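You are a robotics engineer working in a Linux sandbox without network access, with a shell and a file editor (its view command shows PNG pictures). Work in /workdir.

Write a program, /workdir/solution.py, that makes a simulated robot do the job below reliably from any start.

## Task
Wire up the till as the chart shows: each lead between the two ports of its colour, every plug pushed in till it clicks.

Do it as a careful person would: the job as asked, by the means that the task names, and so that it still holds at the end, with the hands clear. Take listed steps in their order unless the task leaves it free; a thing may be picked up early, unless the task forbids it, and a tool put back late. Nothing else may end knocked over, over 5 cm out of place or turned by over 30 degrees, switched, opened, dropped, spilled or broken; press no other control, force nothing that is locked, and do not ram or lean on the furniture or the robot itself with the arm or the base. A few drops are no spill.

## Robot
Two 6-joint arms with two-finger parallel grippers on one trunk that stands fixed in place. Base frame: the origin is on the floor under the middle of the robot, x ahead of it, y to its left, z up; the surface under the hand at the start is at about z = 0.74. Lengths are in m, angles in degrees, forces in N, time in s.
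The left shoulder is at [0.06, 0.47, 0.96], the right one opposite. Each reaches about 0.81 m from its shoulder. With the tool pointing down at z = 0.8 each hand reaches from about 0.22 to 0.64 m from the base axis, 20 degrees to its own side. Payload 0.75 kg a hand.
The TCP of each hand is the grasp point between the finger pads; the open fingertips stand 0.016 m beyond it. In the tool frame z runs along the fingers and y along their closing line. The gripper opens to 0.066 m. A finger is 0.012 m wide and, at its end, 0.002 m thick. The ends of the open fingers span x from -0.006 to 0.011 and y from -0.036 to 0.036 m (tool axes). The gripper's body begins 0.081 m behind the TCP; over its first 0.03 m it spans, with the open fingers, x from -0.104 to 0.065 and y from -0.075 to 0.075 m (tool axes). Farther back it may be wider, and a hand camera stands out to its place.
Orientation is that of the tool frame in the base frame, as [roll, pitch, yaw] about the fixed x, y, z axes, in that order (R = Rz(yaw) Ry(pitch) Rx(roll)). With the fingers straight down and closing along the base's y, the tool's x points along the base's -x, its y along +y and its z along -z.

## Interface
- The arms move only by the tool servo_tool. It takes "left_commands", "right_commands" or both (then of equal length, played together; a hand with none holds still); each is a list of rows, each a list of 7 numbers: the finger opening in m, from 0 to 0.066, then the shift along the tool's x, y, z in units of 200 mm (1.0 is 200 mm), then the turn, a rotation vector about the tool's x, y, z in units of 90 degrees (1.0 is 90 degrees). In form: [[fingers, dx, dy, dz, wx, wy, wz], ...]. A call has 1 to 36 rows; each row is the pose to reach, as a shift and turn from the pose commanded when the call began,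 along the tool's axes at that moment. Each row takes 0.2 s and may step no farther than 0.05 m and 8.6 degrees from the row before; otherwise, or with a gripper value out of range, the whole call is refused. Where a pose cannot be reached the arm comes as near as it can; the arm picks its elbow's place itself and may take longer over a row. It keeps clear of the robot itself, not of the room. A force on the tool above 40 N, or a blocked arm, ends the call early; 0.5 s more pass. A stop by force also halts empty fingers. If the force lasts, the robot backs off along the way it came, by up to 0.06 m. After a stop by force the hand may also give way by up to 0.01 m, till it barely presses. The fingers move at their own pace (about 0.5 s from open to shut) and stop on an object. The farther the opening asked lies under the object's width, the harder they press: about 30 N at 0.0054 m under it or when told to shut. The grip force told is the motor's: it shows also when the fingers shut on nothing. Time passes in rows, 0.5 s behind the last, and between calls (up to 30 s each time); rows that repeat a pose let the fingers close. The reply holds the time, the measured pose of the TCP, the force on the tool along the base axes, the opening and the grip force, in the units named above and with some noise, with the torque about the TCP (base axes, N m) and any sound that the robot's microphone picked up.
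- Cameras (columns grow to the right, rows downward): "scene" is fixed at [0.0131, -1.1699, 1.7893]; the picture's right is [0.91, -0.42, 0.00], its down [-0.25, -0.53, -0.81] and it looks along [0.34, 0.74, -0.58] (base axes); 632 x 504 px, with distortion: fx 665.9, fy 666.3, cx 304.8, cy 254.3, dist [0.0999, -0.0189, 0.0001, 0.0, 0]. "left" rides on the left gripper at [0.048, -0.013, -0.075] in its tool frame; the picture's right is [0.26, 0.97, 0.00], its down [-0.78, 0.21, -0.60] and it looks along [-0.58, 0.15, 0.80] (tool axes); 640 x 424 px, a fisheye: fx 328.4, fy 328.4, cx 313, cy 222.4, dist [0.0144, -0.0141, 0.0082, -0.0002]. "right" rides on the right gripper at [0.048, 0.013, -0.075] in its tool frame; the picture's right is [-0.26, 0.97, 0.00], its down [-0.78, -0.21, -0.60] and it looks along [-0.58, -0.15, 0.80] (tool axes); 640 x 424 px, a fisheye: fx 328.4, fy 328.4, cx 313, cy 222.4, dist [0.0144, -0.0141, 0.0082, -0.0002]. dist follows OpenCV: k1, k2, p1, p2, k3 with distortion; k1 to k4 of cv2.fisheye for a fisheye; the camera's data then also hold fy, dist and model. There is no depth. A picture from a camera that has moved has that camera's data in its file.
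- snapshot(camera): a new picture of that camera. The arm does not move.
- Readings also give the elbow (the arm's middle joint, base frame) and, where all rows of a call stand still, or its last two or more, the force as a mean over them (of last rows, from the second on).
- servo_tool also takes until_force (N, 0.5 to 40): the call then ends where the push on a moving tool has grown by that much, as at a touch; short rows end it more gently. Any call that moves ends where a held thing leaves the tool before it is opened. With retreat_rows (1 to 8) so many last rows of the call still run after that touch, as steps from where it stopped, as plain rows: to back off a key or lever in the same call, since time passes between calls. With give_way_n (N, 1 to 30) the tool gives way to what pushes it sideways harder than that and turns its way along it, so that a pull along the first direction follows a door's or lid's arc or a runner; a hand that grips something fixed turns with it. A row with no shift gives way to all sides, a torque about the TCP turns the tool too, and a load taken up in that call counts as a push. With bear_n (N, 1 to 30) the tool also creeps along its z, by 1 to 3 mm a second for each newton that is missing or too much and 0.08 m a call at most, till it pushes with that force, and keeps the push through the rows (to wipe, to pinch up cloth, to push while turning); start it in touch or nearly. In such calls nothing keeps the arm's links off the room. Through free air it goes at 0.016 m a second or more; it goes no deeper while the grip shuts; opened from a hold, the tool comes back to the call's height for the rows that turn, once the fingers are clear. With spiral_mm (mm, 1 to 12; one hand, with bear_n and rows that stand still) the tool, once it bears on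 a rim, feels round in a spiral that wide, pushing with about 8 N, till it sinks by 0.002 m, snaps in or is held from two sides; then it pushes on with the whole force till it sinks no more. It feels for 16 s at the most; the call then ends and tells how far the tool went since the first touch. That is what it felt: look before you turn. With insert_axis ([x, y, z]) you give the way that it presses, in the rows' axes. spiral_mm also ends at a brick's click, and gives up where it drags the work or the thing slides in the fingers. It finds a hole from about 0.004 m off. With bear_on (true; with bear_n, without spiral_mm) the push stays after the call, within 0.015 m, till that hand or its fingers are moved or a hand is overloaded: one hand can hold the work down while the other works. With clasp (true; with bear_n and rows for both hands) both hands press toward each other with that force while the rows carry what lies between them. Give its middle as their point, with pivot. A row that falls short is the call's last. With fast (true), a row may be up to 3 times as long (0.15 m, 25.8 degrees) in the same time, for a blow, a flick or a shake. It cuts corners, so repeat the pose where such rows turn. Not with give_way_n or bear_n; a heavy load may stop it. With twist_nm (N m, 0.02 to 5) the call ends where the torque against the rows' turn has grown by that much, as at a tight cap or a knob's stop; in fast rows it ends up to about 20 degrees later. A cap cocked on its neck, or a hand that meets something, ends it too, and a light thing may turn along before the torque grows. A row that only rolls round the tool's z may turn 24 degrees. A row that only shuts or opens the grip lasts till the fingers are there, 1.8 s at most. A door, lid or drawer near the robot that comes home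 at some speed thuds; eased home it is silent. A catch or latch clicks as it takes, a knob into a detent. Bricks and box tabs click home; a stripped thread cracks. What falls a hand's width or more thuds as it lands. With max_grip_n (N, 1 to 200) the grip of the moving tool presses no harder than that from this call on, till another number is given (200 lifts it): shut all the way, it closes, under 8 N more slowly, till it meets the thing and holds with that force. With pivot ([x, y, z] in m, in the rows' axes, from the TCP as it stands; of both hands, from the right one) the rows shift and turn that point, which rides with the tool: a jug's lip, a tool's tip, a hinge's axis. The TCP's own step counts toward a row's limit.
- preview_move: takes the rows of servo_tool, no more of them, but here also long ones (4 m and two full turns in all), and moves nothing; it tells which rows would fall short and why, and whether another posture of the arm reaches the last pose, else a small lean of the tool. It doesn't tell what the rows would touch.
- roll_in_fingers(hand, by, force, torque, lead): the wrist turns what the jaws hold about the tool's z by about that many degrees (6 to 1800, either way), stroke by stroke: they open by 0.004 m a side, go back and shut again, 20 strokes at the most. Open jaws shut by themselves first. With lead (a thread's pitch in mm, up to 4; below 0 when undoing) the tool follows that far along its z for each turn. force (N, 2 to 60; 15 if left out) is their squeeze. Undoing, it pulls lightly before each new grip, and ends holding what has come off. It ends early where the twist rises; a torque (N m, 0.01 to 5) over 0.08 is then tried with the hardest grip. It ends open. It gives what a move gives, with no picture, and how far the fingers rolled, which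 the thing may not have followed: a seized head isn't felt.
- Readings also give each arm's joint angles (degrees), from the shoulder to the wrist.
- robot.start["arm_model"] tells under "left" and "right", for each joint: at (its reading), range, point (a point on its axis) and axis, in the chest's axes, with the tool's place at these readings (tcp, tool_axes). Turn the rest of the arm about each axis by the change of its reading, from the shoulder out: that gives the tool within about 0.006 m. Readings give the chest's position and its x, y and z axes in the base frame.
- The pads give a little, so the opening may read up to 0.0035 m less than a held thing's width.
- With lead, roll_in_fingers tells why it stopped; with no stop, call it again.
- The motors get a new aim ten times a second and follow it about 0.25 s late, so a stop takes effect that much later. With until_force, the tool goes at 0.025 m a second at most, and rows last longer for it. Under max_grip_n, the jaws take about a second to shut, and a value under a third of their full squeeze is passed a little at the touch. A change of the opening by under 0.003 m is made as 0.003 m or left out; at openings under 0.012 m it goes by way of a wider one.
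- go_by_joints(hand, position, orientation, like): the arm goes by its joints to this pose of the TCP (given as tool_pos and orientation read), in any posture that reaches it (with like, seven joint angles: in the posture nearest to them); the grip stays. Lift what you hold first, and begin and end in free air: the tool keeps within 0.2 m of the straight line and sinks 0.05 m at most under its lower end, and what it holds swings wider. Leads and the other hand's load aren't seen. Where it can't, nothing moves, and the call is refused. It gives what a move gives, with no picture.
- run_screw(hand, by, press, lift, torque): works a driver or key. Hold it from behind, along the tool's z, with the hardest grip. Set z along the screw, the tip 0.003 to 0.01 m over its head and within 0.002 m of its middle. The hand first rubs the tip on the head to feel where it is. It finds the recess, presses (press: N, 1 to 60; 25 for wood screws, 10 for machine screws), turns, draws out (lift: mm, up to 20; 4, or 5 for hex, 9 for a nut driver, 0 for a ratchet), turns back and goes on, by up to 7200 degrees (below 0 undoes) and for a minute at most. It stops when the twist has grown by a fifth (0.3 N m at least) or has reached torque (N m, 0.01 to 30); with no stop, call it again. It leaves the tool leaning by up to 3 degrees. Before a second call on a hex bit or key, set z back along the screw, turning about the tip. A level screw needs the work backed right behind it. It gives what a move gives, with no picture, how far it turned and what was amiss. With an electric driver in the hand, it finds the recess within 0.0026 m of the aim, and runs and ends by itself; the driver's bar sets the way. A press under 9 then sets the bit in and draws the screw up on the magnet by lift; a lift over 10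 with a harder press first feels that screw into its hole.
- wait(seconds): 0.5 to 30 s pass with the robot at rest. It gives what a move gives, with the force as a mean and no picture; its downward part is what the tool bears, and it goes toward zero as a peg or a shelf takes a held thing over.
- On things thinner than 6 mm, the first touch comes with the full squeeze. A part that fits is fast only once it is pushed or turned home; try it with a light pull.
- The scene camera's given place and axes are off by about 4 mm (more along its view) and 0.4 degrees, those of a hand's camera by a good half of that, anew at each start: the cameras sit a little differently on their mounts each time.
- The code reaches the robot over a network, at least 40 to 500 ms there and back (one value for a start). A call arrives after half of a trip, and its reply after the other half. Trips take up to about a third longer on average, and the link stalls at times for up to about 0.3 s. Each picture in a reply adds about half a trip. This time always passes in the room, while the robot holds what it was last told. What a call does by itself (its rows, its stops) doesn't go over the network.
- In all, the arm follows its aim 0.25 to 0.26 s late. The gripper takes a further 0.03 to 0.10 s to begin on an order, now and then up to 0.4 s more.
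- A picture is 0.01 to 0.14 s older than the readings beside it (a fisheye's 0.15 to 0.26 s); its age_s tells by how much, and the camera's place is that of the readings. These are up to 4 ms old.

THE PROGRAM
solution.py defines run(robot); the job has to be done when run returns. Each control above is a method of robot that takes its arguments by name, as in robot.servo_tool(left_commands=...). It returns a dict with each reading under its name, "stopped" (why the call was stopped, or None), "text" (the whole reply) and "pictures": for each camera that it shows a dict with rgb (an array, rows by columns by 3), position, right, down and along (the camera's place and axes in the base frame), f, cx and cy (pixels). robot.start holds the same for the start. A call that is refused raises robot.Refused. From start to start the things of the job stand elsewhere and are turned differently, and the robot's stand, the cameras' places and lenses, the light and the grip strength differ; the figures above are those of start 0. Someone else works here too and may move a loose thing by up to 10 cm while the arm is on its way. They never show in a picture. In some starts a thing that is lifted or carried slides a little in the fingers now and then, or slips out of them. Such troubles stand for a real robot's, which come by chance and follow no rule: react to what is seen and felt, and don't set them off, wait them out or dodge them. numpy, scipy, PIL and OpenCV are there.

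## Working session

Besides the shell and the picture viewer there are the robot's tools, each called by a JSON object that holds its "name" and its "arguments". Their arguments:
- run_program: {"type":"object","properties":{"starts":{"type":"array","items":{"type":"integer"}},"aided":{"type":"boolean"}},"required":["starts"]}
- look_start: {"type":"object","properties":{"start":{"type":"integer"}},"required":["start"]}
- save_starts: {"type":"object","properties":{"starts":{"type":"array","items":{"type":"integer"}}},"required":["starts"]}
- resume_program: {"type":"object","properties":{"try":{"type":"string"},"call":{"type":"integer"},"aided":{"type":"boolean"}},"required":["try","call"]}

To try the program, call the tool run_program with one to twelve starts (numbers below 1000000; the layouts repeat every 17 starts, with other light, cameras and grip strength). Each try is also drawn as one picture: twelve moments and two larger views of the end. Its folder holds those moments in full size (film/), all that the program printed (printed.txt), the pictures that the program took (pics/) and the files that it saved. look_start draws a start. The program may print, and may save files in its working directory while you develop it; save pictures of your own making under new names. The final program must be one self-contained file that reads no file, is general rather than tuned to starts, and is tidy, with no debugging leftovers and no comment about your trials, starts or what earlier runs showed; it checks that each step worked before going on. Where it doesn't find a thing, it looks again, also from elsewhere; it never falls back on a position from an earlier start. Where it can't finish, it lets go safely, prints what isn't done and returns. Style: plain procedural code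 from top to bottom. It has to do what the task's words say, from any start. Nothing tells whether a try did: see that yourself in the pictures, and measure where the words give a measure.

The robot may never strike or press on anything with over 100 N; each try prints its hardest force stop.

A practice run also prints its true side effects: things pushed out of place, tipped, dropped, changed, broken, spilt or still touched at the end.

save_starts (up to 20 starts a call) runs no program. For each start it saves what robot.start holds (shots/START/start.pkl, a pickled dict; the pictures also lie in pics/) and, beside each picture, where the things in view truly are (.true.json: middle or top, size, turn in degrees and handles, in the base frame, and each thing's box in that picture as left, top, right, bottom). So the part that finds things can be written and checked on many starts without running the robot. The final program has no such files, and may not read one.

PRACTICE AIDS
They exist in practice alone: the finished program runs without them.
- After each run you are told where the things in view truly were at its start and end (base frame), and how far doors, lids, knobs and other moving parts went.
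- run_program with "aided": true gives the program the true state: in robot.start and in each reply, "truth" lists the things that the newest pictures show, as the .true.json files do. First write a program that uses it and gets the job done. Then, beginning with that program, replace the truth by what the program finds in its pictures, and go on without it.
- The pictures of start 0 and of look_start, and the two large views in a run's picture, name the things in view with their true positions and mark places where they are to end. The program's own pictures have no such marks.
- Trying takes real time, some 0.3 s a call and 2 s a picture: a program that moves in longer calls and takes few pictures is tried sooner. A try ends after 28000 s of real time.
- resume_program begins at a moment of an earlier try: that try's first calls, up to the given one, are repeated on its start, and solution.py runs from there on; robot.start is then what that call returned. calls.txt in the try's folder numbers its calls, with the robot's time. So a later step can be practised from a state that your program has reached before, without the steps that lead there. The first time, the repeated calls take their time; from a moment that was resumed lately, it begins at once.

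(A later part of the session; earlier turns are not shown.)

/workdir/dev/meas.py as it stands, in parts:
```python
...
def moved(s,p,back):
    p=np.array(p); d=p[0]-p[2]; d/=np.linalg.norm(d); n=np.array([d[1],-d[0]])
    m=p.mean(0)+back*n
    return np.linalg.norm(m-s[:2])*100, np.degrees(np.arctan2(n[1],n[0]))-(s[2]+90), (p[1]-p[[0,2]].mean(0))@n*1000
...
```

{"name": "run_program", "arguments": {"starts": [359,361,363,364,365,366,367,368,371,373,374,375]}}

```text
start 359: the program ran to its end; ended at 963 s after 411 calls; force stops 0; side effects: none; picture: runs/100_start359/film.png
truly, at the start (base frame, m): yellow lead middle [0.303, 0.096, 0.743]; yellow plug middle [0.338, -0.047, 0.746], turned -157.0 degrees; yellow plug middle [0.382, -0.028, 0.746], turned -157.0 degrees; red lead middle [0.325, 0.211, 0.744]; red plug middle [0.223, 0.107, 0.747], turned 145.0 degrees; red plug middle [0.263, 0.079, 0.748], turned 142.0 degrees; blue lead middle [0.324, -0.271, 0.745]; blue plug middle [0.211, -0.171, 0.747], turned 42.0 degrees; blue plug middle [0.248, -0.16, 0.749], turned 156.0 degrees; green lead middle [0.28, -0.256, 0.743]; green plug middle [0.346, -0.127, 0.746], turned -37.0 degrees; green plug middle [0.393, -0.162, 0.746], turned -39.0 degrees; till computer middle [0.54, -0.14, 0.868], turned -90.0 degrees; receipt printer middle [0.512, 0.083, 0.807], turned -95.0 degrees; cash drawer middle [0.544, 0.342, 0.785], turned -79.0 degrees; counter scale middle [0.504, -0.384, 0.788], turned -92.0 degrees
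truly, at the end (base frame, m): yellow lead middle [0.327, 0.099, 0.765]; yellow plug middle [0.408, 0.226, 0.785], turned -76.0 degrees; yellow plug middle [0.417, 0.14, 0.785], turned -92.0 degrees; red lead middle [0.317, 0.003, 0.763]; red plug middle [0.412, 0.091, 0.785], turned -94.0 degrees; red plug middle [0.425, -0.14, 0.785], turned -90.0 degrees; blue lead middle [0.284, -0.006, 0.757]; blue plug middle [0.408, 0.042, 0.784], turned -97.0 degrees; blue plug middle [0.423, -0.069, 0.785], turned 88.0 degrees; green lead middle [0.269, -0.251, 0.759]; green plug middle [0.424, -0.21, 0.784], turned -89.0 degrees; green plug middle [0.389, -0.325, 0.784], turned -94.0 degrees; counter scale middle [0.504, -0.384, 0.788], turned -92.0 degrees; cash drawer middle [0.544, 0.342, 0.785], turned -79.0 degrees
Trying again: the green plug is not where it was.
Trying again: the blue plug is not where it was.

start 361: the program ran to its end; ended at 1188 s after 468 calls; force stops 7, the hardest at 40 N; side effects: till printer was pushed out of place; picture: runs/100_start361/film.png
truly, at the start (base frame, m): yellow lead middle [0.493, 0.112, 0.743]; yellow plug middle [0.402, -0.003, 0.746], turned 151.0 degrees; yellow plug middle [0.444, -0.026, 0.746], turned 151.0 degrees; red lead middle [0.31, 0.146, 0.743]; red plug middle [0.236, 0.022, 0.746], turned 159.0 degrees; red plug middle [0.28, 0.004, 0.746], turned 159.0 degrees; blue lead middle [0.371, -0.224, 0.743]; blue plug middle [0.304, -0.099, 0.746], turned 15.0 degrees; blue plug middle [0.348, -0.079, 0.746], turned 25.0 degrees; green lead middle [0.422, -0.35, 0.744]; green plug middle [0.409, -0.21, 0.749], turned -1.0 degrees; green plug middle [0.431, -0.204, 0.746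], turned 3.0 degrees; till computer middle [0.608, -0.189, 0.868], turned -89.0 degrees
truly, at the end (base frame, m): yellow lead middle [0.47, 0.159, 0.751]; yellow plug middle [0.375, 0.122, 0.785], turned -103.0 degrees; yellow plug middle [0.495, 0.18, 0.786], turned -82.0 degrees; red lead middle [0.331, -0.079, 0.759]; red plug middle [0.362, 0.073, 0.784], turned -102.0 degrees; red plug middle [0.492, -0.19, 0.785], turned -89.0 degrees; blue lead middle [0.303, -0.09, 0.757]; blue plug middle [0.349, 0.023, 0.784], turned -97.0 degrees; blue plug middle [0.49, -0.12, 0.784], turned -91.0 degrees; green lead middle [0.395, -0.372, 0.758]; green plug middle [0.492, -0.262, 0.785], turned -85.0 degrees; green plug middle [0.503, -0.375, 0.785], turned -97.0 degrees; counter scale middle [0.614, -0.441, 0.788], turned -95.0 degrees; cash drawer middle [0.638, 0.286, 0.785], turned -82.0 degrees
Trying again: the blue port of the printer is not where it was.
Trying again: the right arm was held up.
Trying again: the right arm was held up.
Trying again: the right arm was held up.
Trying again: the right arm was held up.
Trying again: the right arm was held up.
Trying again: the right arm was held up.
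Trying again: the right arm was held up.
Trying again: the fingers did not shut on the green lead alone.

start 363: the program ran to its end; ended at 903 s after 374 calls; force stops 0; side effects: none; picture: runs/100_start363/film.png
truly, at the start (base frame, m): yellow lead middle [0.475, 0.273, 0.743]; yellow plug middle [0.433, 0.132, 0.746], turned 173.0 degrees; yellow plug middle [0.48, 0.126, 0.746], turned 173.0 degrees; red lead middle [0.274, 0.239, 0.743]; red plug middle [0.303, 0.097, 0.746], turned -159.0 degrees; red plug middle [0.348, 0.114, 0.746], turned -159.0 degrees; blue lead middle [0.386, -0.149, 0.744]; blue plug middle [0.449, -0.019, 0.746], turned -35.0 degrees; blue plug middle [0.489, -0.046, 0.746], turned -35.0 degrees; green lead middle [0.427, -0.162, 0.744]; green plug middle [0.33, -0.055, 0.747], turned 34.0 degrees; green plug middle [0.366, -0.03, 0.747], turned 33.0 degrees; receipt printer middle [0.619, 0.083, 0.807], turned -93.0 degrees; till computer middle [0.645, -0.143, 0.868], turned -91.0 degrees; cash drawer middle [0.69, 0.348, 0.785], turned -80.0 degrees
truly, at the end (base frame, m): yellow lead middle [0.398, 0.21, 0.76]; yellow plug middle [0.518, 0.138, 0.785], turned -94.0 degrees; yellow plug middle [0.551, 0.236, 0.785], turned -79.0 degrees; red lead middle [0.392, -0.03, 0.762]; red plug middle [0.529, -0.142, 0.785], turned -92.0 degrees; red plug middle [0.515, 0.087, 0.785], turned -91.0 degrees; blue lead middle [0.42, -0.093, 0.764]; blue plug middle [0.512, 0.037, 0.785], turned -90.0 degrees; blue plug middle [0.53, -0.073, 0.784], turned -87.0 degrees; green lead middle [0.422, -0.243, 0.767]; green plug middle [0.528, -0.213, 0.785], turned -87.0 degrees; green plug middle [0.524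, -0.346, 0.785], turned -99.0 degrees; counter scale middle [0.636, -0.411, 0.788], turned -94.0 degrees
Trying again: the blue plug is not where it was.
Trying again: the fingers did not shut on the red lead alone.

start 364: the program ran to its end; ended at 2363 s after 877 calls; force stops 0; side effects: till blue lead b is still touched; till blue lead is still touched; picture: runs/100_start364/film.png
truly, at the start (base frame, m): yellow lead middle [0.348, 0.148, 0.743]; yellow plug middle [0.341, 0.002, 0.746], turned -173.0 degrees; yellow plug middle [0.389, 0.007, 0.746], turned -173.0 degrees; red lead middle [0.239, 0.197, 0.743]; red plug middle [0.235, 0.052, 0.746], turned -172.0 degrees; red plug middle [0.283, 0.059, 0.746], turned -172.0 degrees; blue lead middle [0.252, -0.198, 0.743]; blue plug middle [0.239, -0.054, 0.746], turned -4.0 degrees; blue plug middle [0.287, -0.057, 0.746], turned -4.0 degrees; green lead middle [0.364, -0.21, 0.743]; green plug middle [0.341, -0.067, 0.746], turned 0.0 degrees; green plug middle [0.389, -0.067, 0.746], turned 0.0 degrees; till computer middle [0.592, -0.145, 0.868], turned -87.0 degrees; receipt printer middle [0.555, 0.077, 0.807], turned -90.0 degrees; cash drawer middle [0.631, 0.316, 0.785], turned -88.0 degrees
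truly, at the end (base frame, m): yellow lead middle [0.332, 0.196, 0.753]; yellow plug middle [0.453, 0.129, 0.785], turned -89.0 degrees; yellow plug middle [0.479, 0.225, 0.785], turned -88.0 degrees; red lead middle [0.356, -0.041, 0.761]; red plug middle [0.451, 0.079, 0.784], turned -89.0 degrees; red plug middle [0.476, -0.15, 0.785], turned -88.0 degrees; blue lead middle [0.351, -0.272, 0.869]; blue plug middle [0.472, -0.082, 0.784], turned -83.0 degrees; blue plug middle [0.271, -0.415, 1.007], turned -176.0 degrees; green lead middle [0.367, -0.295, 0.776]; green plug middle [0.478, -0.222, 0.785], turned -83.0 degrees; green plug middle [0.47, -0.35, 0.785], turned -98.0 degrees; counter scale middle [0.584, -0.413, 0.788], turned -93.0 degrees; cash drawer middle [0.631, 0.316, 0.785], turned -88.0 degrees
Trying again: the right hand cannot take the green plug well.
Trying again: the right hand cannot take the green plug well.
Trying again: the green plug is not where it was.
Trying again: the red port of the till is not where it was.
Trying again: the blue plug is not where it was.
Trying again: the blue plug is not where it was.
Trying again: the blue plug is not where it was.
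Trying again: the blue plug is not where it was.
Trying again: the blue plug is not where it was.
Trying again: the blue plug is not where it was.
Trying again: the blue plug is not where it was.
Trying again: the blue lead had to be moved first.
Trying again: the blue plug is not where it was.
Trying again: the blue plug is not where it was.
Trying again: the blue plug is not where it was.
Trying again: the right arm was held up.
Trying again: the blue plug is not where it was.
Trying again: the blue plug is not where it was.
Trying again: the blue plug is not where it was.
Trying again: the blue plug is not where it was.
Not done: the blue port of the printer has no plug.

start 365: the program ran to its end; ended at 2097 s after 763 calls; force stops 0; side effects: none; picture: runs/100_start365/film.png
truly, at the start (base frame, m): yellow lead middle [0.45, 0.121, 0.743]; yellow plug middle [0.372, -0.003, 0.746], turned 157.0 degrees; yellow plug middle [0.416, -0.022, 0.746], turned 157.0 degrees; red lead middle [0.346, 0.17, 0.743]; red plug middle [0.275, 0.044, 0.746], turned 160.0 degrees; red plug middle [0.32, 0.027, 0.746], turned 160.0 degrees; blue lead middle [0.323, -0.256, 0.743]; blue plug middle [0.262, -0.125, 0.746], turned 15.0 degrees; blue plug middle [0.309, -0.112, 0.746], turned 15.0 degrees; green lead middle [0.448, -0.27, 0.743]; green plug middle [0.387, -0.139, 0.746], turned 15.0 degrees; green plug middle [0.433, -0.126, 0.746], turned 15.0 degrees; till computer middle [0.579, -0.139, 0.868], turned -93.0 degrees; receipt printer middle [0.616, 0.09, 0.807], turned -87.0 degrees
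truly, at the end (base frame, m): yellow lead middle [0.465, 0.239, 0.76]; yellow plug middle [0.555, 0.134, 0.785], turned -82.0 degrees; yellow plug middle [0.501, 0.233, 0.785], turned -86.0 degrees; red lead middle [0.43, -0.04, 0.765]; red plug middle [0.562, 0.083, 0.784], turned -79.0 degrees; red plug middle [0.463, -0.132, 0.785], turned -93.0 degrees; blue lead middle [0.333, 0.023, 0.75]; blue plug middle [0.474, 0.098, 0.746], turned -87.0 degrees; blue plug middle [0.467, -0.061, 0.784], turned -98.0 degrees; green lead middle [0.345, -0.286, 0.759]; green plug middle [0.458, -0.204, 0.784], turned -89.0 degrees; green plug middle [0.489, -0.336, 0.785], turned -101.0 degrees; counter scale middle [0.595, -0.41, 0.788], turned -99.0 degrees; cash drawer middle [0.656, 0.323, 0.785], turned -89.0 degrees
Trying again: the fingers did not shut on the green lead alone.
Trying again: the yellow plug is not where it was.
Trying again: the green plug is not where it was.
Trying again: the right arm was held up.
Trying again: the blue plug is not where it was.
Trying again: the blue port of the printer is not where it was.
Trying again: the blue port of the printer was not found again.
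Not done: the blue port of the printer has no plug.

start 366: the program ran to its end; ended at 865 s after 387 calls; force stops 0; side effects: none; picture: runs/100_start366/film.png
truly, at the start (base frame, m): yellow lead middle [0.433, 0.14, 0.743]; yellow plug middle [0.352, 0.024, 0.746], turned 148.0 degrees; yellow plug middle [0.393, -0.002, 0.746], turned 148.0 degrees; red lead middle [0.352, 0.27, 0.743]; red plug middle [0.275, 0.147, 0.746], turned 157.0 degrees; red plug middle [0.32, 0.129, 0.746], turned 157.0 degrees; blue lead middle [0.24, -0.208, 0.743]; blue plug middle [0.231, -0.063, 0.746], turned -6.0 degrees; blue plug middle [0.279, -0.068, 0.746], turned -6.0 degrees; green lead middle [0.372, -0.312, 0.743]; green plug middle [0.386, -0.168, 0.746], turned -15.0 degrees; green plug middle [0.432, -0.181, 0.746], turned -15.0 degrees; till computer middle [0.596, -0.135, 0.868], turned -87.0 degrees; receipt printer middle [0.58, 0.09, 0.807], turned -90.0 degrees
truly, at the end (base frame, m): yellow lead middle [0.346, 0.219, 0.759]; yellow plug middle [0.477, 0.14, 0.785], turned -92.0 degrees; yellow plug middle [0.478, 0.24, 0.785], turned -85.0 degrees; red lead middle [0.352, -0.022, 0.759]; red plug middle [0.481, -0.142, 0.785], turned -87.0 degrees; red plug middle [0.474, 0.089, 0.785], turned -89.0 degrees; blue lead middle [0.345, -0.027, 0.757]; blue plug middle [0.476, -0.071, 0.784], turned -90.0 degrees; blue plug middle [0.474, 0.038, 0.784], turned -85.0 degrees; green lead middle [0.354, -0.282, 0.759]; green plug middle [0.484, -0.213, 0.784], turned -85.0 degrees; green plug middle [0.499, -0.333, 0.785], turned -95.0 degrees; counter scale middle [0.61, -0.4, 0.788], turned -96.0 degrees; cash drawer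 middle [0.63, 0.334, 0.785], turned -87.0 degrees
Trying again: the green plug is not where it was.
Trying again: the yellow plug is not where it was.

start 367: the program ran to its end; ended at 1306 s after 462 calls; force stops 0; side effects: none; picture: runs/100_start367/film.png
truly, at the start (base frame, m): yellow lead middle [0.491, 0.022, 0.743]; yellow plug middle [0.399, -0.093, 0.746], turned 151.0 degrees; yellow plug middle [0.441, -0.116, 0.746], turned 151.0 degrees; red lead middle [0.383, 0.089, 0.743]; red plug middle [0.287, -0.019, 0.746], turned 148.0 degrees; red plug middle [0.327, -0.044, 0.746], turned 148.0 degrees; blue lead middle [0.24, -0.425, 0.743]; blue plug middle [0.275, -0.283, 0.746], turned -28.0 degrees; blue plug middle [0.32, -0.305, 0.746], turned -23.0 degrees; green lead middle [0.239, -0.331, 0.756]; green plug middle [0.276, -0.189, 0.75], turned -31.0 degrees; green plug middle [0.34, -0.23, 0.75], turned -40.0 degrees; receipt printer middle [0.606, -0.07, 0.807], turned -93.0 degrees; cash drawer middle [0.62, 0.208, 0.785], turned -77.0 degrees; till computer middle [0.59, -0.29, 0.868], turned -90.0 degrees
truly, at the end (base frame, m): yellow lead middle [0.488, 0.066, 0.754]; yellow plug middle [0.504, -0.017, 0.785], turned -90.0 degrees; yellow plug middle [0.489, 0.088, 0.786], turned -77.0 degrees; red lead middle [0.453, -0.188, 0.771]; red plug middle [0.474, -0.29, 0.785], turned -89.0 degrees; red plug middle [0.502, -0.066, 0.785], turned -76.0 degrees; blue lead middle [0.347, -0.163, 0.758]; blue plug middle [0.498, -0.117, 0.784], turned -89.0 degrees; blue plug middle [0.473, -0.22, 0.784], turned -91.0 degrees; green lead middle [0.353, -0.433, 0.763]; green plug middle [0.474, -0.36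, 0.784], turned 91.0 degrees; green plug middle [0.489, -0.492, 0.784], turned 80.0 degrees; counter scale middle [0.599, -0.562, 0.788], turned -97.0 degrees; till computer middle [0.59, -0.29, 0.868], turned -90.0 degrees
Trying again: the blue plug is not where it was.
Trying again: the fingers did not shut on the blue lead alone.
Trying again: the green plug is not where it was.
Trying again: the green plug is not where it was.

start 368: the program ran to its end; ended at 889 s after 391 calls; force stops 0; side effects: none; picture: runs/100_start368/film.png
truly, at the start (base frame, m): yellow lead middle [0.489, 0.236, 0.743]; yellow plug middle [0.429, 0.107, 0.746], turned 155.0 degrees; yellow plug middle [0.472, 0.087, 0.746], turned 155.0 degrees; red lead middle [0.362, 0.315, 0.743]; red plug middle [0.284, 0.193, 0.746], turned 157.0 degrees; red plug middle [0.328, 0.174, 0.746], turned 157.0 degrees; blue lead middle [0.322, -0.252, 0.745]; blue plug middle [0.296, -0.099, 0.746], turned 2.0 degrees; blue plug middle [0.331, -0.12, 0.746], turned 7.0 degrees; green lead middle [0.356, -0.257, 0.743]; green plug middle [0.398, -0.113, 0.746], turned -22.0 degrees; green plug middle [0.436, -0.144, 0.746], turned -16.0 degrees; receipt printer middle [0.63, 0.14, 0.807], turned -90.0 degrees; till computer middle [0.602, -0.087, 0.868], turned -90.0 degrees
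truly, at the end (base frame, m): yellow lead middle [0.388, 0.213, 0.759]; yellow plug middle [0.526, 0.19, 0.785], turned -91.0 degrees; yellow plug middle [0.527, 0.279, 0.785], turned -74.0 degrees; red lead middle [0.378, 0.043, 0.755]; red plug middle [0.486, -0.085, 0.784], turned -92.0 degrees; red plug middle [0.524, 0.139, 0.785], turned -89.0 degrees; blue lead middle [0.413, -0.046, 0.768]; blue plug middle [0.524, 0.089, 0.785], turned -88.0 degrees; blue plug middle [0.485, -0.018, 0.785], turned -85.0 degrees; green lead middle [0.394, -0.154, 0.761]; green plug middle [0.484, -0.155, 0.784], turned -94.0 degrees; green plug middle [0.499, -0.295, 0.784], turned -89.0 degrees; counter scale middle [0.621, -0.339, 0.788], turned -84.0 degrees; cash drawer middle [0.655, 0.403, 0.785], turned -75.0 degrees
Trying again: the yellow plug is not where it was.
Trying again: the green plug is not where it was.
Trying again: the blue plug is not where it was.

start 371: the program ran to its end; ended at 1166 s after 461 calls; force stops 0; side effects: none; picture: runs/100_start371/film.png
truly, at the start (base frame, m): yellow lead middle [0.348, 0.24, 0.743]; yellow plug middle [0.339, 0.093, 0.746], turned -174.0 degrees; yellow plug middle [0.386, 0.098, 0.746], turned -174.0 degrees; red lead middle [0.221, 0.228, 0.743]; red plug middle [0.188, 0.086, 0.746], turned 176.0 degrees; red plug middle [0.236, 0.083, 0.746], turned 176.0 degrees; blue lead middle [0.29, -0.191, 0.743]; blue plug middle [0.227, -0.061, 0.746], turned 16.0 degrees; blue plug middle [0.273, -0.047, 0.746], turned 16.0 degrees; green lead middle [0.361, -0.183, 0.743]; green plug middle [0.324, -0.043, 0.746], turned 5.0 degrees; green plug middle [0.371, -0.039, 0.746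], turned 5.0 degrees; receipt printer middle [0.525, 0.084, 0.807], turned -90.0 degrees; till computer middle [0.547, -0.145, 0.868], turned -91.0 degrees; cash drawer middle [0.622, 0.329, 0.785], turned -83.0 degrees; counter scale middle [0.519, -0.426, 0.788], turned -101.0 degrees
truly, at the end (base frame, m): yellow lead middle [0.354, 0.099, 0.765]; yellow plug middle [0.426, 0.134, 0.785], turned -88.0 degrees; yellow plug middle [0.477, 0.225, 0.785], turned -81.0 degrees; red lead middle [0.344, -0.006, 0.768]; red plug middle [0.431, -0.143, 0.785], turned -93.0 degrees; red plug middle [0.423, 0.084, 0.785], turned -88.0 degrees; blue lead middle [0.295, -0.045, 0.758]; blue plug middle [0.423, 0.034, 0.785], turned -88.0 degrees; blue plug middle [0.432, -0.074, 0.784], turned -90.0 degrees; green lead middle [0.286, -0.269, 0.759]; green plug middle [0.431, -0.214, 0.784], turned -90.0 degrees; green plug middle [0.417, -0.35, 0.784], turned -102.0 degrees; counter scale middle [0.519, -0.426, 0.788], turned -101.0 degrees; cash drawer middle [0.622, 0.329, 0.785], turned -83.0 degrees
Trying again: the fingers did not shut on the red lead alone.
Trying again: the green plug is not where it was.
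Trying again: the left fingers do not get down to the table.
Trying again: the red plug is not where it was.

start 373: the program ran to its end; ended at 1093 s after 378 calls; force stops 0; side effects: none; picture: runs/100_start373/film.png
truly, at the start (base frame, m): yellow lead middle [0.497, 0.332, 0.743]; yellow plug middle [0.452, 0.193, 0.746], turned 171.0 degrees; yellow plug middle [0.499, 0.185, 0.746], turned 171.0 degrees; red lead middle [0.375, 0.198, 0.743]; red plug middle [0.309, 0.068, 0.746], turned 163.0 degrees; red plug middle [0.355, 0.054, 0.746], turned 163.0 degrees; blue lead middle [0.286, -0.167, 0.743]; blue plug middle [0.32, -0.027, 0.746], turned -23.0 degrees; blue plug middle [0.364, -0.046, 0.746], turned -23.0 degrees; green lead middle [0.457, -0.207, 0.743]; green plug middle [0.425, -0.065, 0.746], turned 3.0 degrees; green plug middle [0.473, -0.063, 0.746], turned 3.0 degrees; receipt printer middle [0.632, 0.141, 0.807], turned -87.0 degrees; cash drawer middle [0.653, 0.378, 0.785], turned -86.0 degrees; till computer middle [0.61, -0.089, 0.868], turned -92.0 degrees
truly, at the end (base frame, m): yellow lead middle [0.494, 0.321, 0.753]; yellow plug middle [0.525, 0.187, 0.785], turned -87.0 degrees; yellow plug middle [0.503, 0.282, 0.786], turned -84.0 degrees; red lead middle [0.381, 0.037, 0.759]; red plug middle [0.494, -0.085, 0.784], turned -93.0 degrees; red plug middle [0.527, 0.136, 0.784], turned -86.0 degrees; blue lead middle [0.373, 0.043, 0.76]; blue plug middle [0.528, 0.087, 0.784], turned -88.0 degrees; blue plug middle [0.495, -0.015, 0.784], turned -92.0 degrees; green lead middle [0.359, -0.226, 0.759]; green plug middle [0.491, -0.157, 0.784], turned -87.0 degrees; green plug middle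 [0.504, -0.287, 0.784], turned -92.0 degrees; counter scale middle [0.619, -0.345, 0.788], turned -91.0 degrees; cash drawer middle [0.653, 0.378, 0.785], turned -86.0 degrees
Trying again: the green plug is not where it was.

start 374: the program ran to its end; ended at 912 s after 405 calls; force stops 0; side effects: none; picture: runs/100_start374/film.png
truly, at the start (base frame, m): yellow lead middle [0.45, 0.235, 0.743]; yellow plug middle [0.405, 0.101, 0.746], turned 164.0 degrees; yellow plug middle [0.451, 0.087, 0.746], turned 164.0 degrees; red lead middle [0.376, 0.342, 0.743]; red plug middle [0.338, 0.202, 0.746], turned 174.0 degrees; red plug middle [0.386, 0.197, 0.746], turned 175.0 degrees; blue lead middle [0.28, -0.233, 0.743]; blue plug middle [0.259, -0.089, 0.746], turned -1.0 degrees; blue plug middle [0.307, -0.09, 0.746], turned -1.0 degrees; green lead middle [0.364, -0.125, 0.743]; green plug middle [0.276, -0.01, 0.746], turned 26.0 degrees; green plug middle [0.319, 0.011, 0.746], turned 26.0 degrees; till computer middle [0.619, -0.083, 0.868], turned -90.0 degrees; receipt printer middle [0.582, 0.152, 0.807], turned -90.0 degrees; cash drawer middle [0.638, 0.382, 0.785], turned -91.0 degrees; counter scale middle [0.572, -0.367, 0.788], turned -115.0 degrees
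truly, at the end (base frame, m): yellow lead middle [0.35, 0.282, 0.76]; yellow plug middle [0.478, 0.204, 0.785], turned -92.0 degrees; yellow plug middle [0.481, 0.299, 0.785], turned -89.0 degrees; red lead middle [0.39, 0.025, 0.766]; red plug middle [0.477, 0.153, 0.785], turned -89.0 degrees; red plug middle [0.504, -0.084, 0.785], turned -89.0 degrees; blue lead middle [0.353, 0.024, 0.757]; blue plug middle [0.476, 0.102, 0.785], turned -88.0 degrees; blue plug middle [0.503, -0.014, 0.784], turned -89.0 degrees; green lead middle [0.384, -0.237, 0.759]; green plug middle [0.503, -0.155, 0.785], turned -86.0 degrees; green plug middle [0.491, -0.268, 0.785], turned -116.0 degrees; counter scale middle [0.572, -0.367, 0.788], turned -115.0 degrees; cash drawer middle [0.638, 0.382, 0.785], turned -91.0 degrees
Trying again: the yellow plug is not where it was.
Trying again: the green plug is not where it was.
Trying again: the fingers did not shut on the blue lead alone.

start 375: the program ran to its end; ended at 977 s after 410 calls; force stops 0; side effects: none; picture: runs/100_start375/film.png
truly, at the start (base frame, m): yellow lead middle [0.332, 0.072, 0.743]; yellow plug middle [0.35, -0.076, 0.746], turned -160.0 degrees; yellow plug middle [0.394, -0.057, 0.746], turned -171.0 degrees; red lead middle [0.314, 0.183, 0.745]; red plug middle [0.271, 0.036, 0.747], turned 168.0 degrees; red plug middle [0.322, 0.048, 0.746], turned 171.0 degrees; blue lead middle [0.246, -0.268, 0.743]; blue plug middle [0.233, -0.124, 0.746], turned -5.0 degrees; blue plug middle [0.281, -0.128, 0.746], turned -5.0 degrees; green lead middle [0.406, -0.349, 0.743]; green plug middle [0.412, -0.204, 0.746], turned -12.0 degrees; green plug middle [0.459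, -0.214, 0.746], turned -12.0 degrees; till computer middle [0.602, -0.231, 0.868], turned -88.0 degrees; receipt printer middle [0.58, -0.01, 0.807], turned -90.0 degrees; counter scale middle [0.59, -0.486, 0.788], turned -91.0 degrees; cash drawer middle [0.594, 0.224, 0.785], turned -85.0 degrees
truly, at the end (base frame, m): yellow lead middle [0.359, 0.006, 0.765]; yellow plug middle [0.479, 0.039, 0.785], turned -91.0 degrees; yellow plug middle [0.445, 0.126, 0.785], turned -83.0 degrees; red lead middle [0.373, -0.116, 0.766]; red plug middle [0.477, -0.011, 0.785], turned -89.0 degrees; red plug middle [0.487, -0.235, 0.785], turned -88.0 degrees; blue lead middle [0.341, -0.12, 0.757]; blue plug middle [0.476, -0.062, 0.784], turned -86.0 degrees; blue plug middle [0.483, -0.165, 0.784], turned -89.0 degrees; green lead middle [0.343, -0.368, 0.759]; green plug middle [0.489, -0.306, 0.784], turned -85.0 degrees; green plug middle [0.474, -0.43, 0.785], turned -89.0 degrees; counter scale middle [0.59, -0.486, 0.788], turned -91.0 degrees
Trying again: the green plug is not where it was.
```

```bash
cd /workdir && cp out/solution_096.py solution.py && cp src_bak_096/*.py src/ && cmp solution.py runs/098_start357/solution.py && cmp solution.py runs/097_start335/solution.py && python -m py_compile solution.py && echo "restored, identical to the tested file"; grep -n "open(\|pickle\|imwrite\|import os" solution.py
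timeout 40 python - <<'E'
import sys,glob,os
sys.path.insert(0,'dev')
from meas import moved
import numpy as np
from PIL import Image, ImageDraw
print('361',moved(np.array((.626,.045,-91)),[(.375,.122),(.362,.073),(.349,.023)],.105))
print('365',moved(np.array((.616,.09,-87)),[(.555,.134),(.562,.083),(.569,.032)],.105))
im=Image.new('RGB',(1500,400+180*4))
for i,s in enumerate((361,364,365)):
    p=Image.open(f'runs/100_start{s}/film.png').convert('RGB').crop((70,600,570,1000)); ImageDraw.Draw(p).text((4,4),str(s),fill=(255,0,0)); im.paste(p,(500*i,0))
for i,s in enumerate(range(347,358)):
    fs=sorted(glob.glob(f'runs/098_start{s}/pics/*.png'),key=lambda f:int(os.path.basename(f).split('_')[0]))[-8:]
    p=Image.open(fs[4]).convert('RGB').crop((0,40,640,270)).resize((500,180)); ImageDraw.Draw(p).text((4,4),str(s),fill=(255,255,0)); im.paste(p,(500*(i%3),400+180*(i//3)))
im.save('out/a.png')
E
```

```text
restored, identical to the tested file
361 (np.float64(16.244694783221888), np.float64(-13.715071650597785), np.float64(-0.127006187756929))
365 (np.float64(5.055136058320154), np.float64(4.815293546766821), np.float64(0.0))
```

View /workdir/out/a.png

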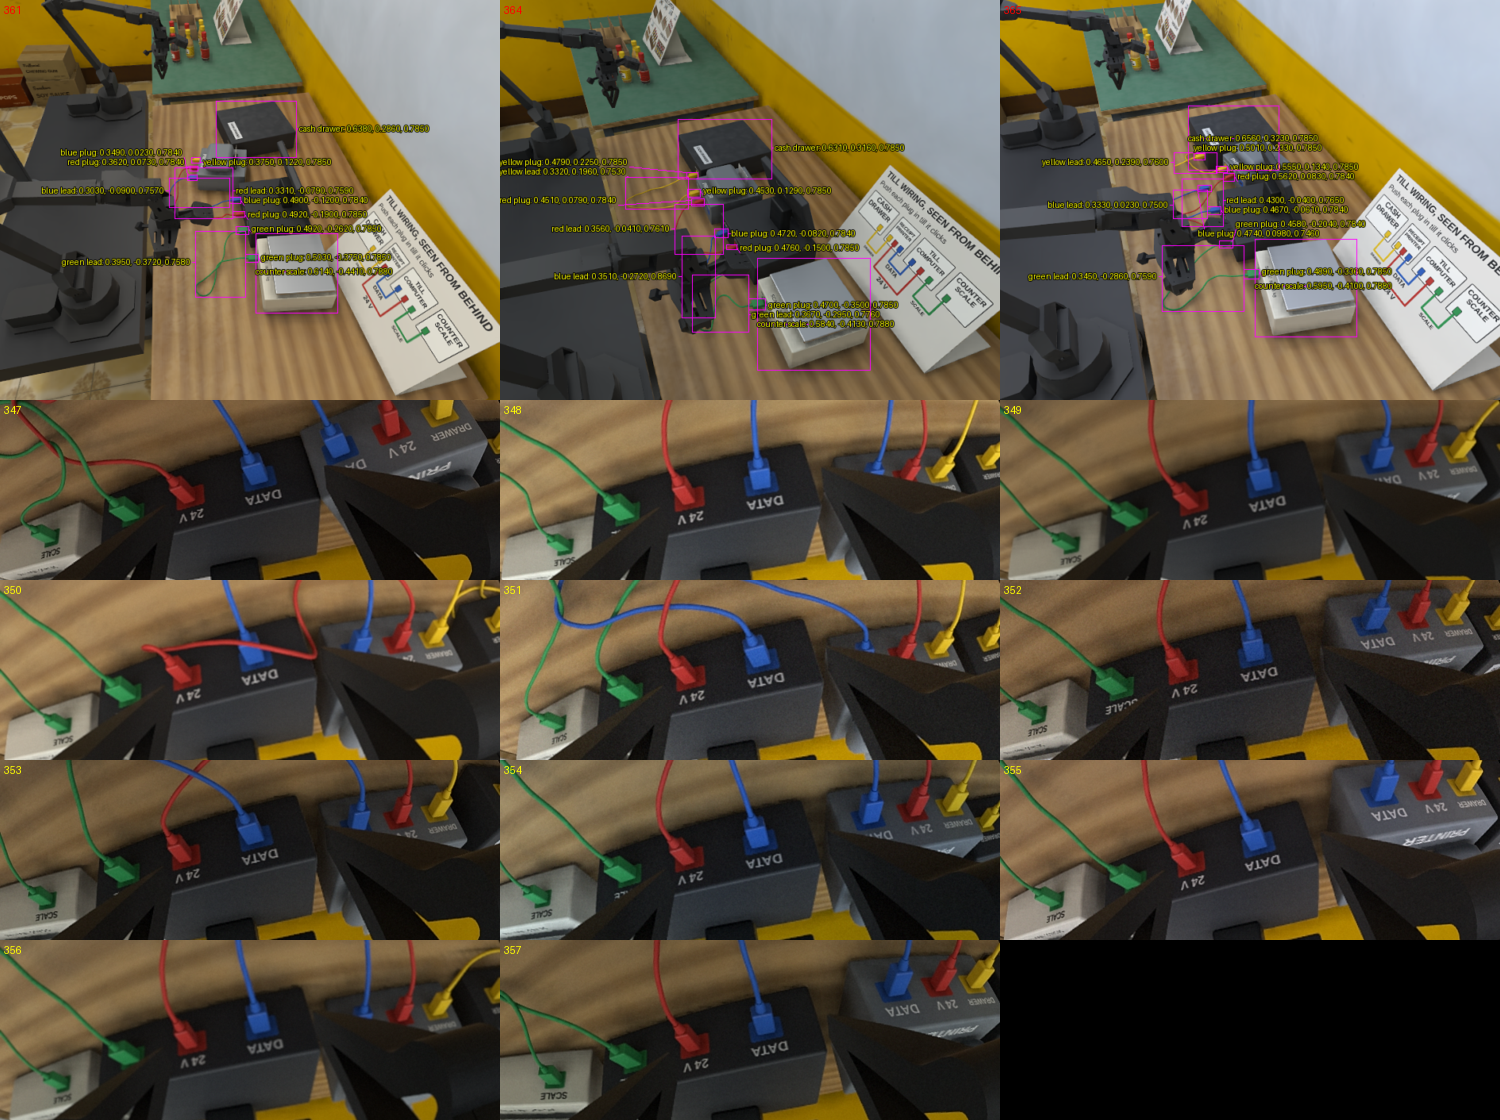

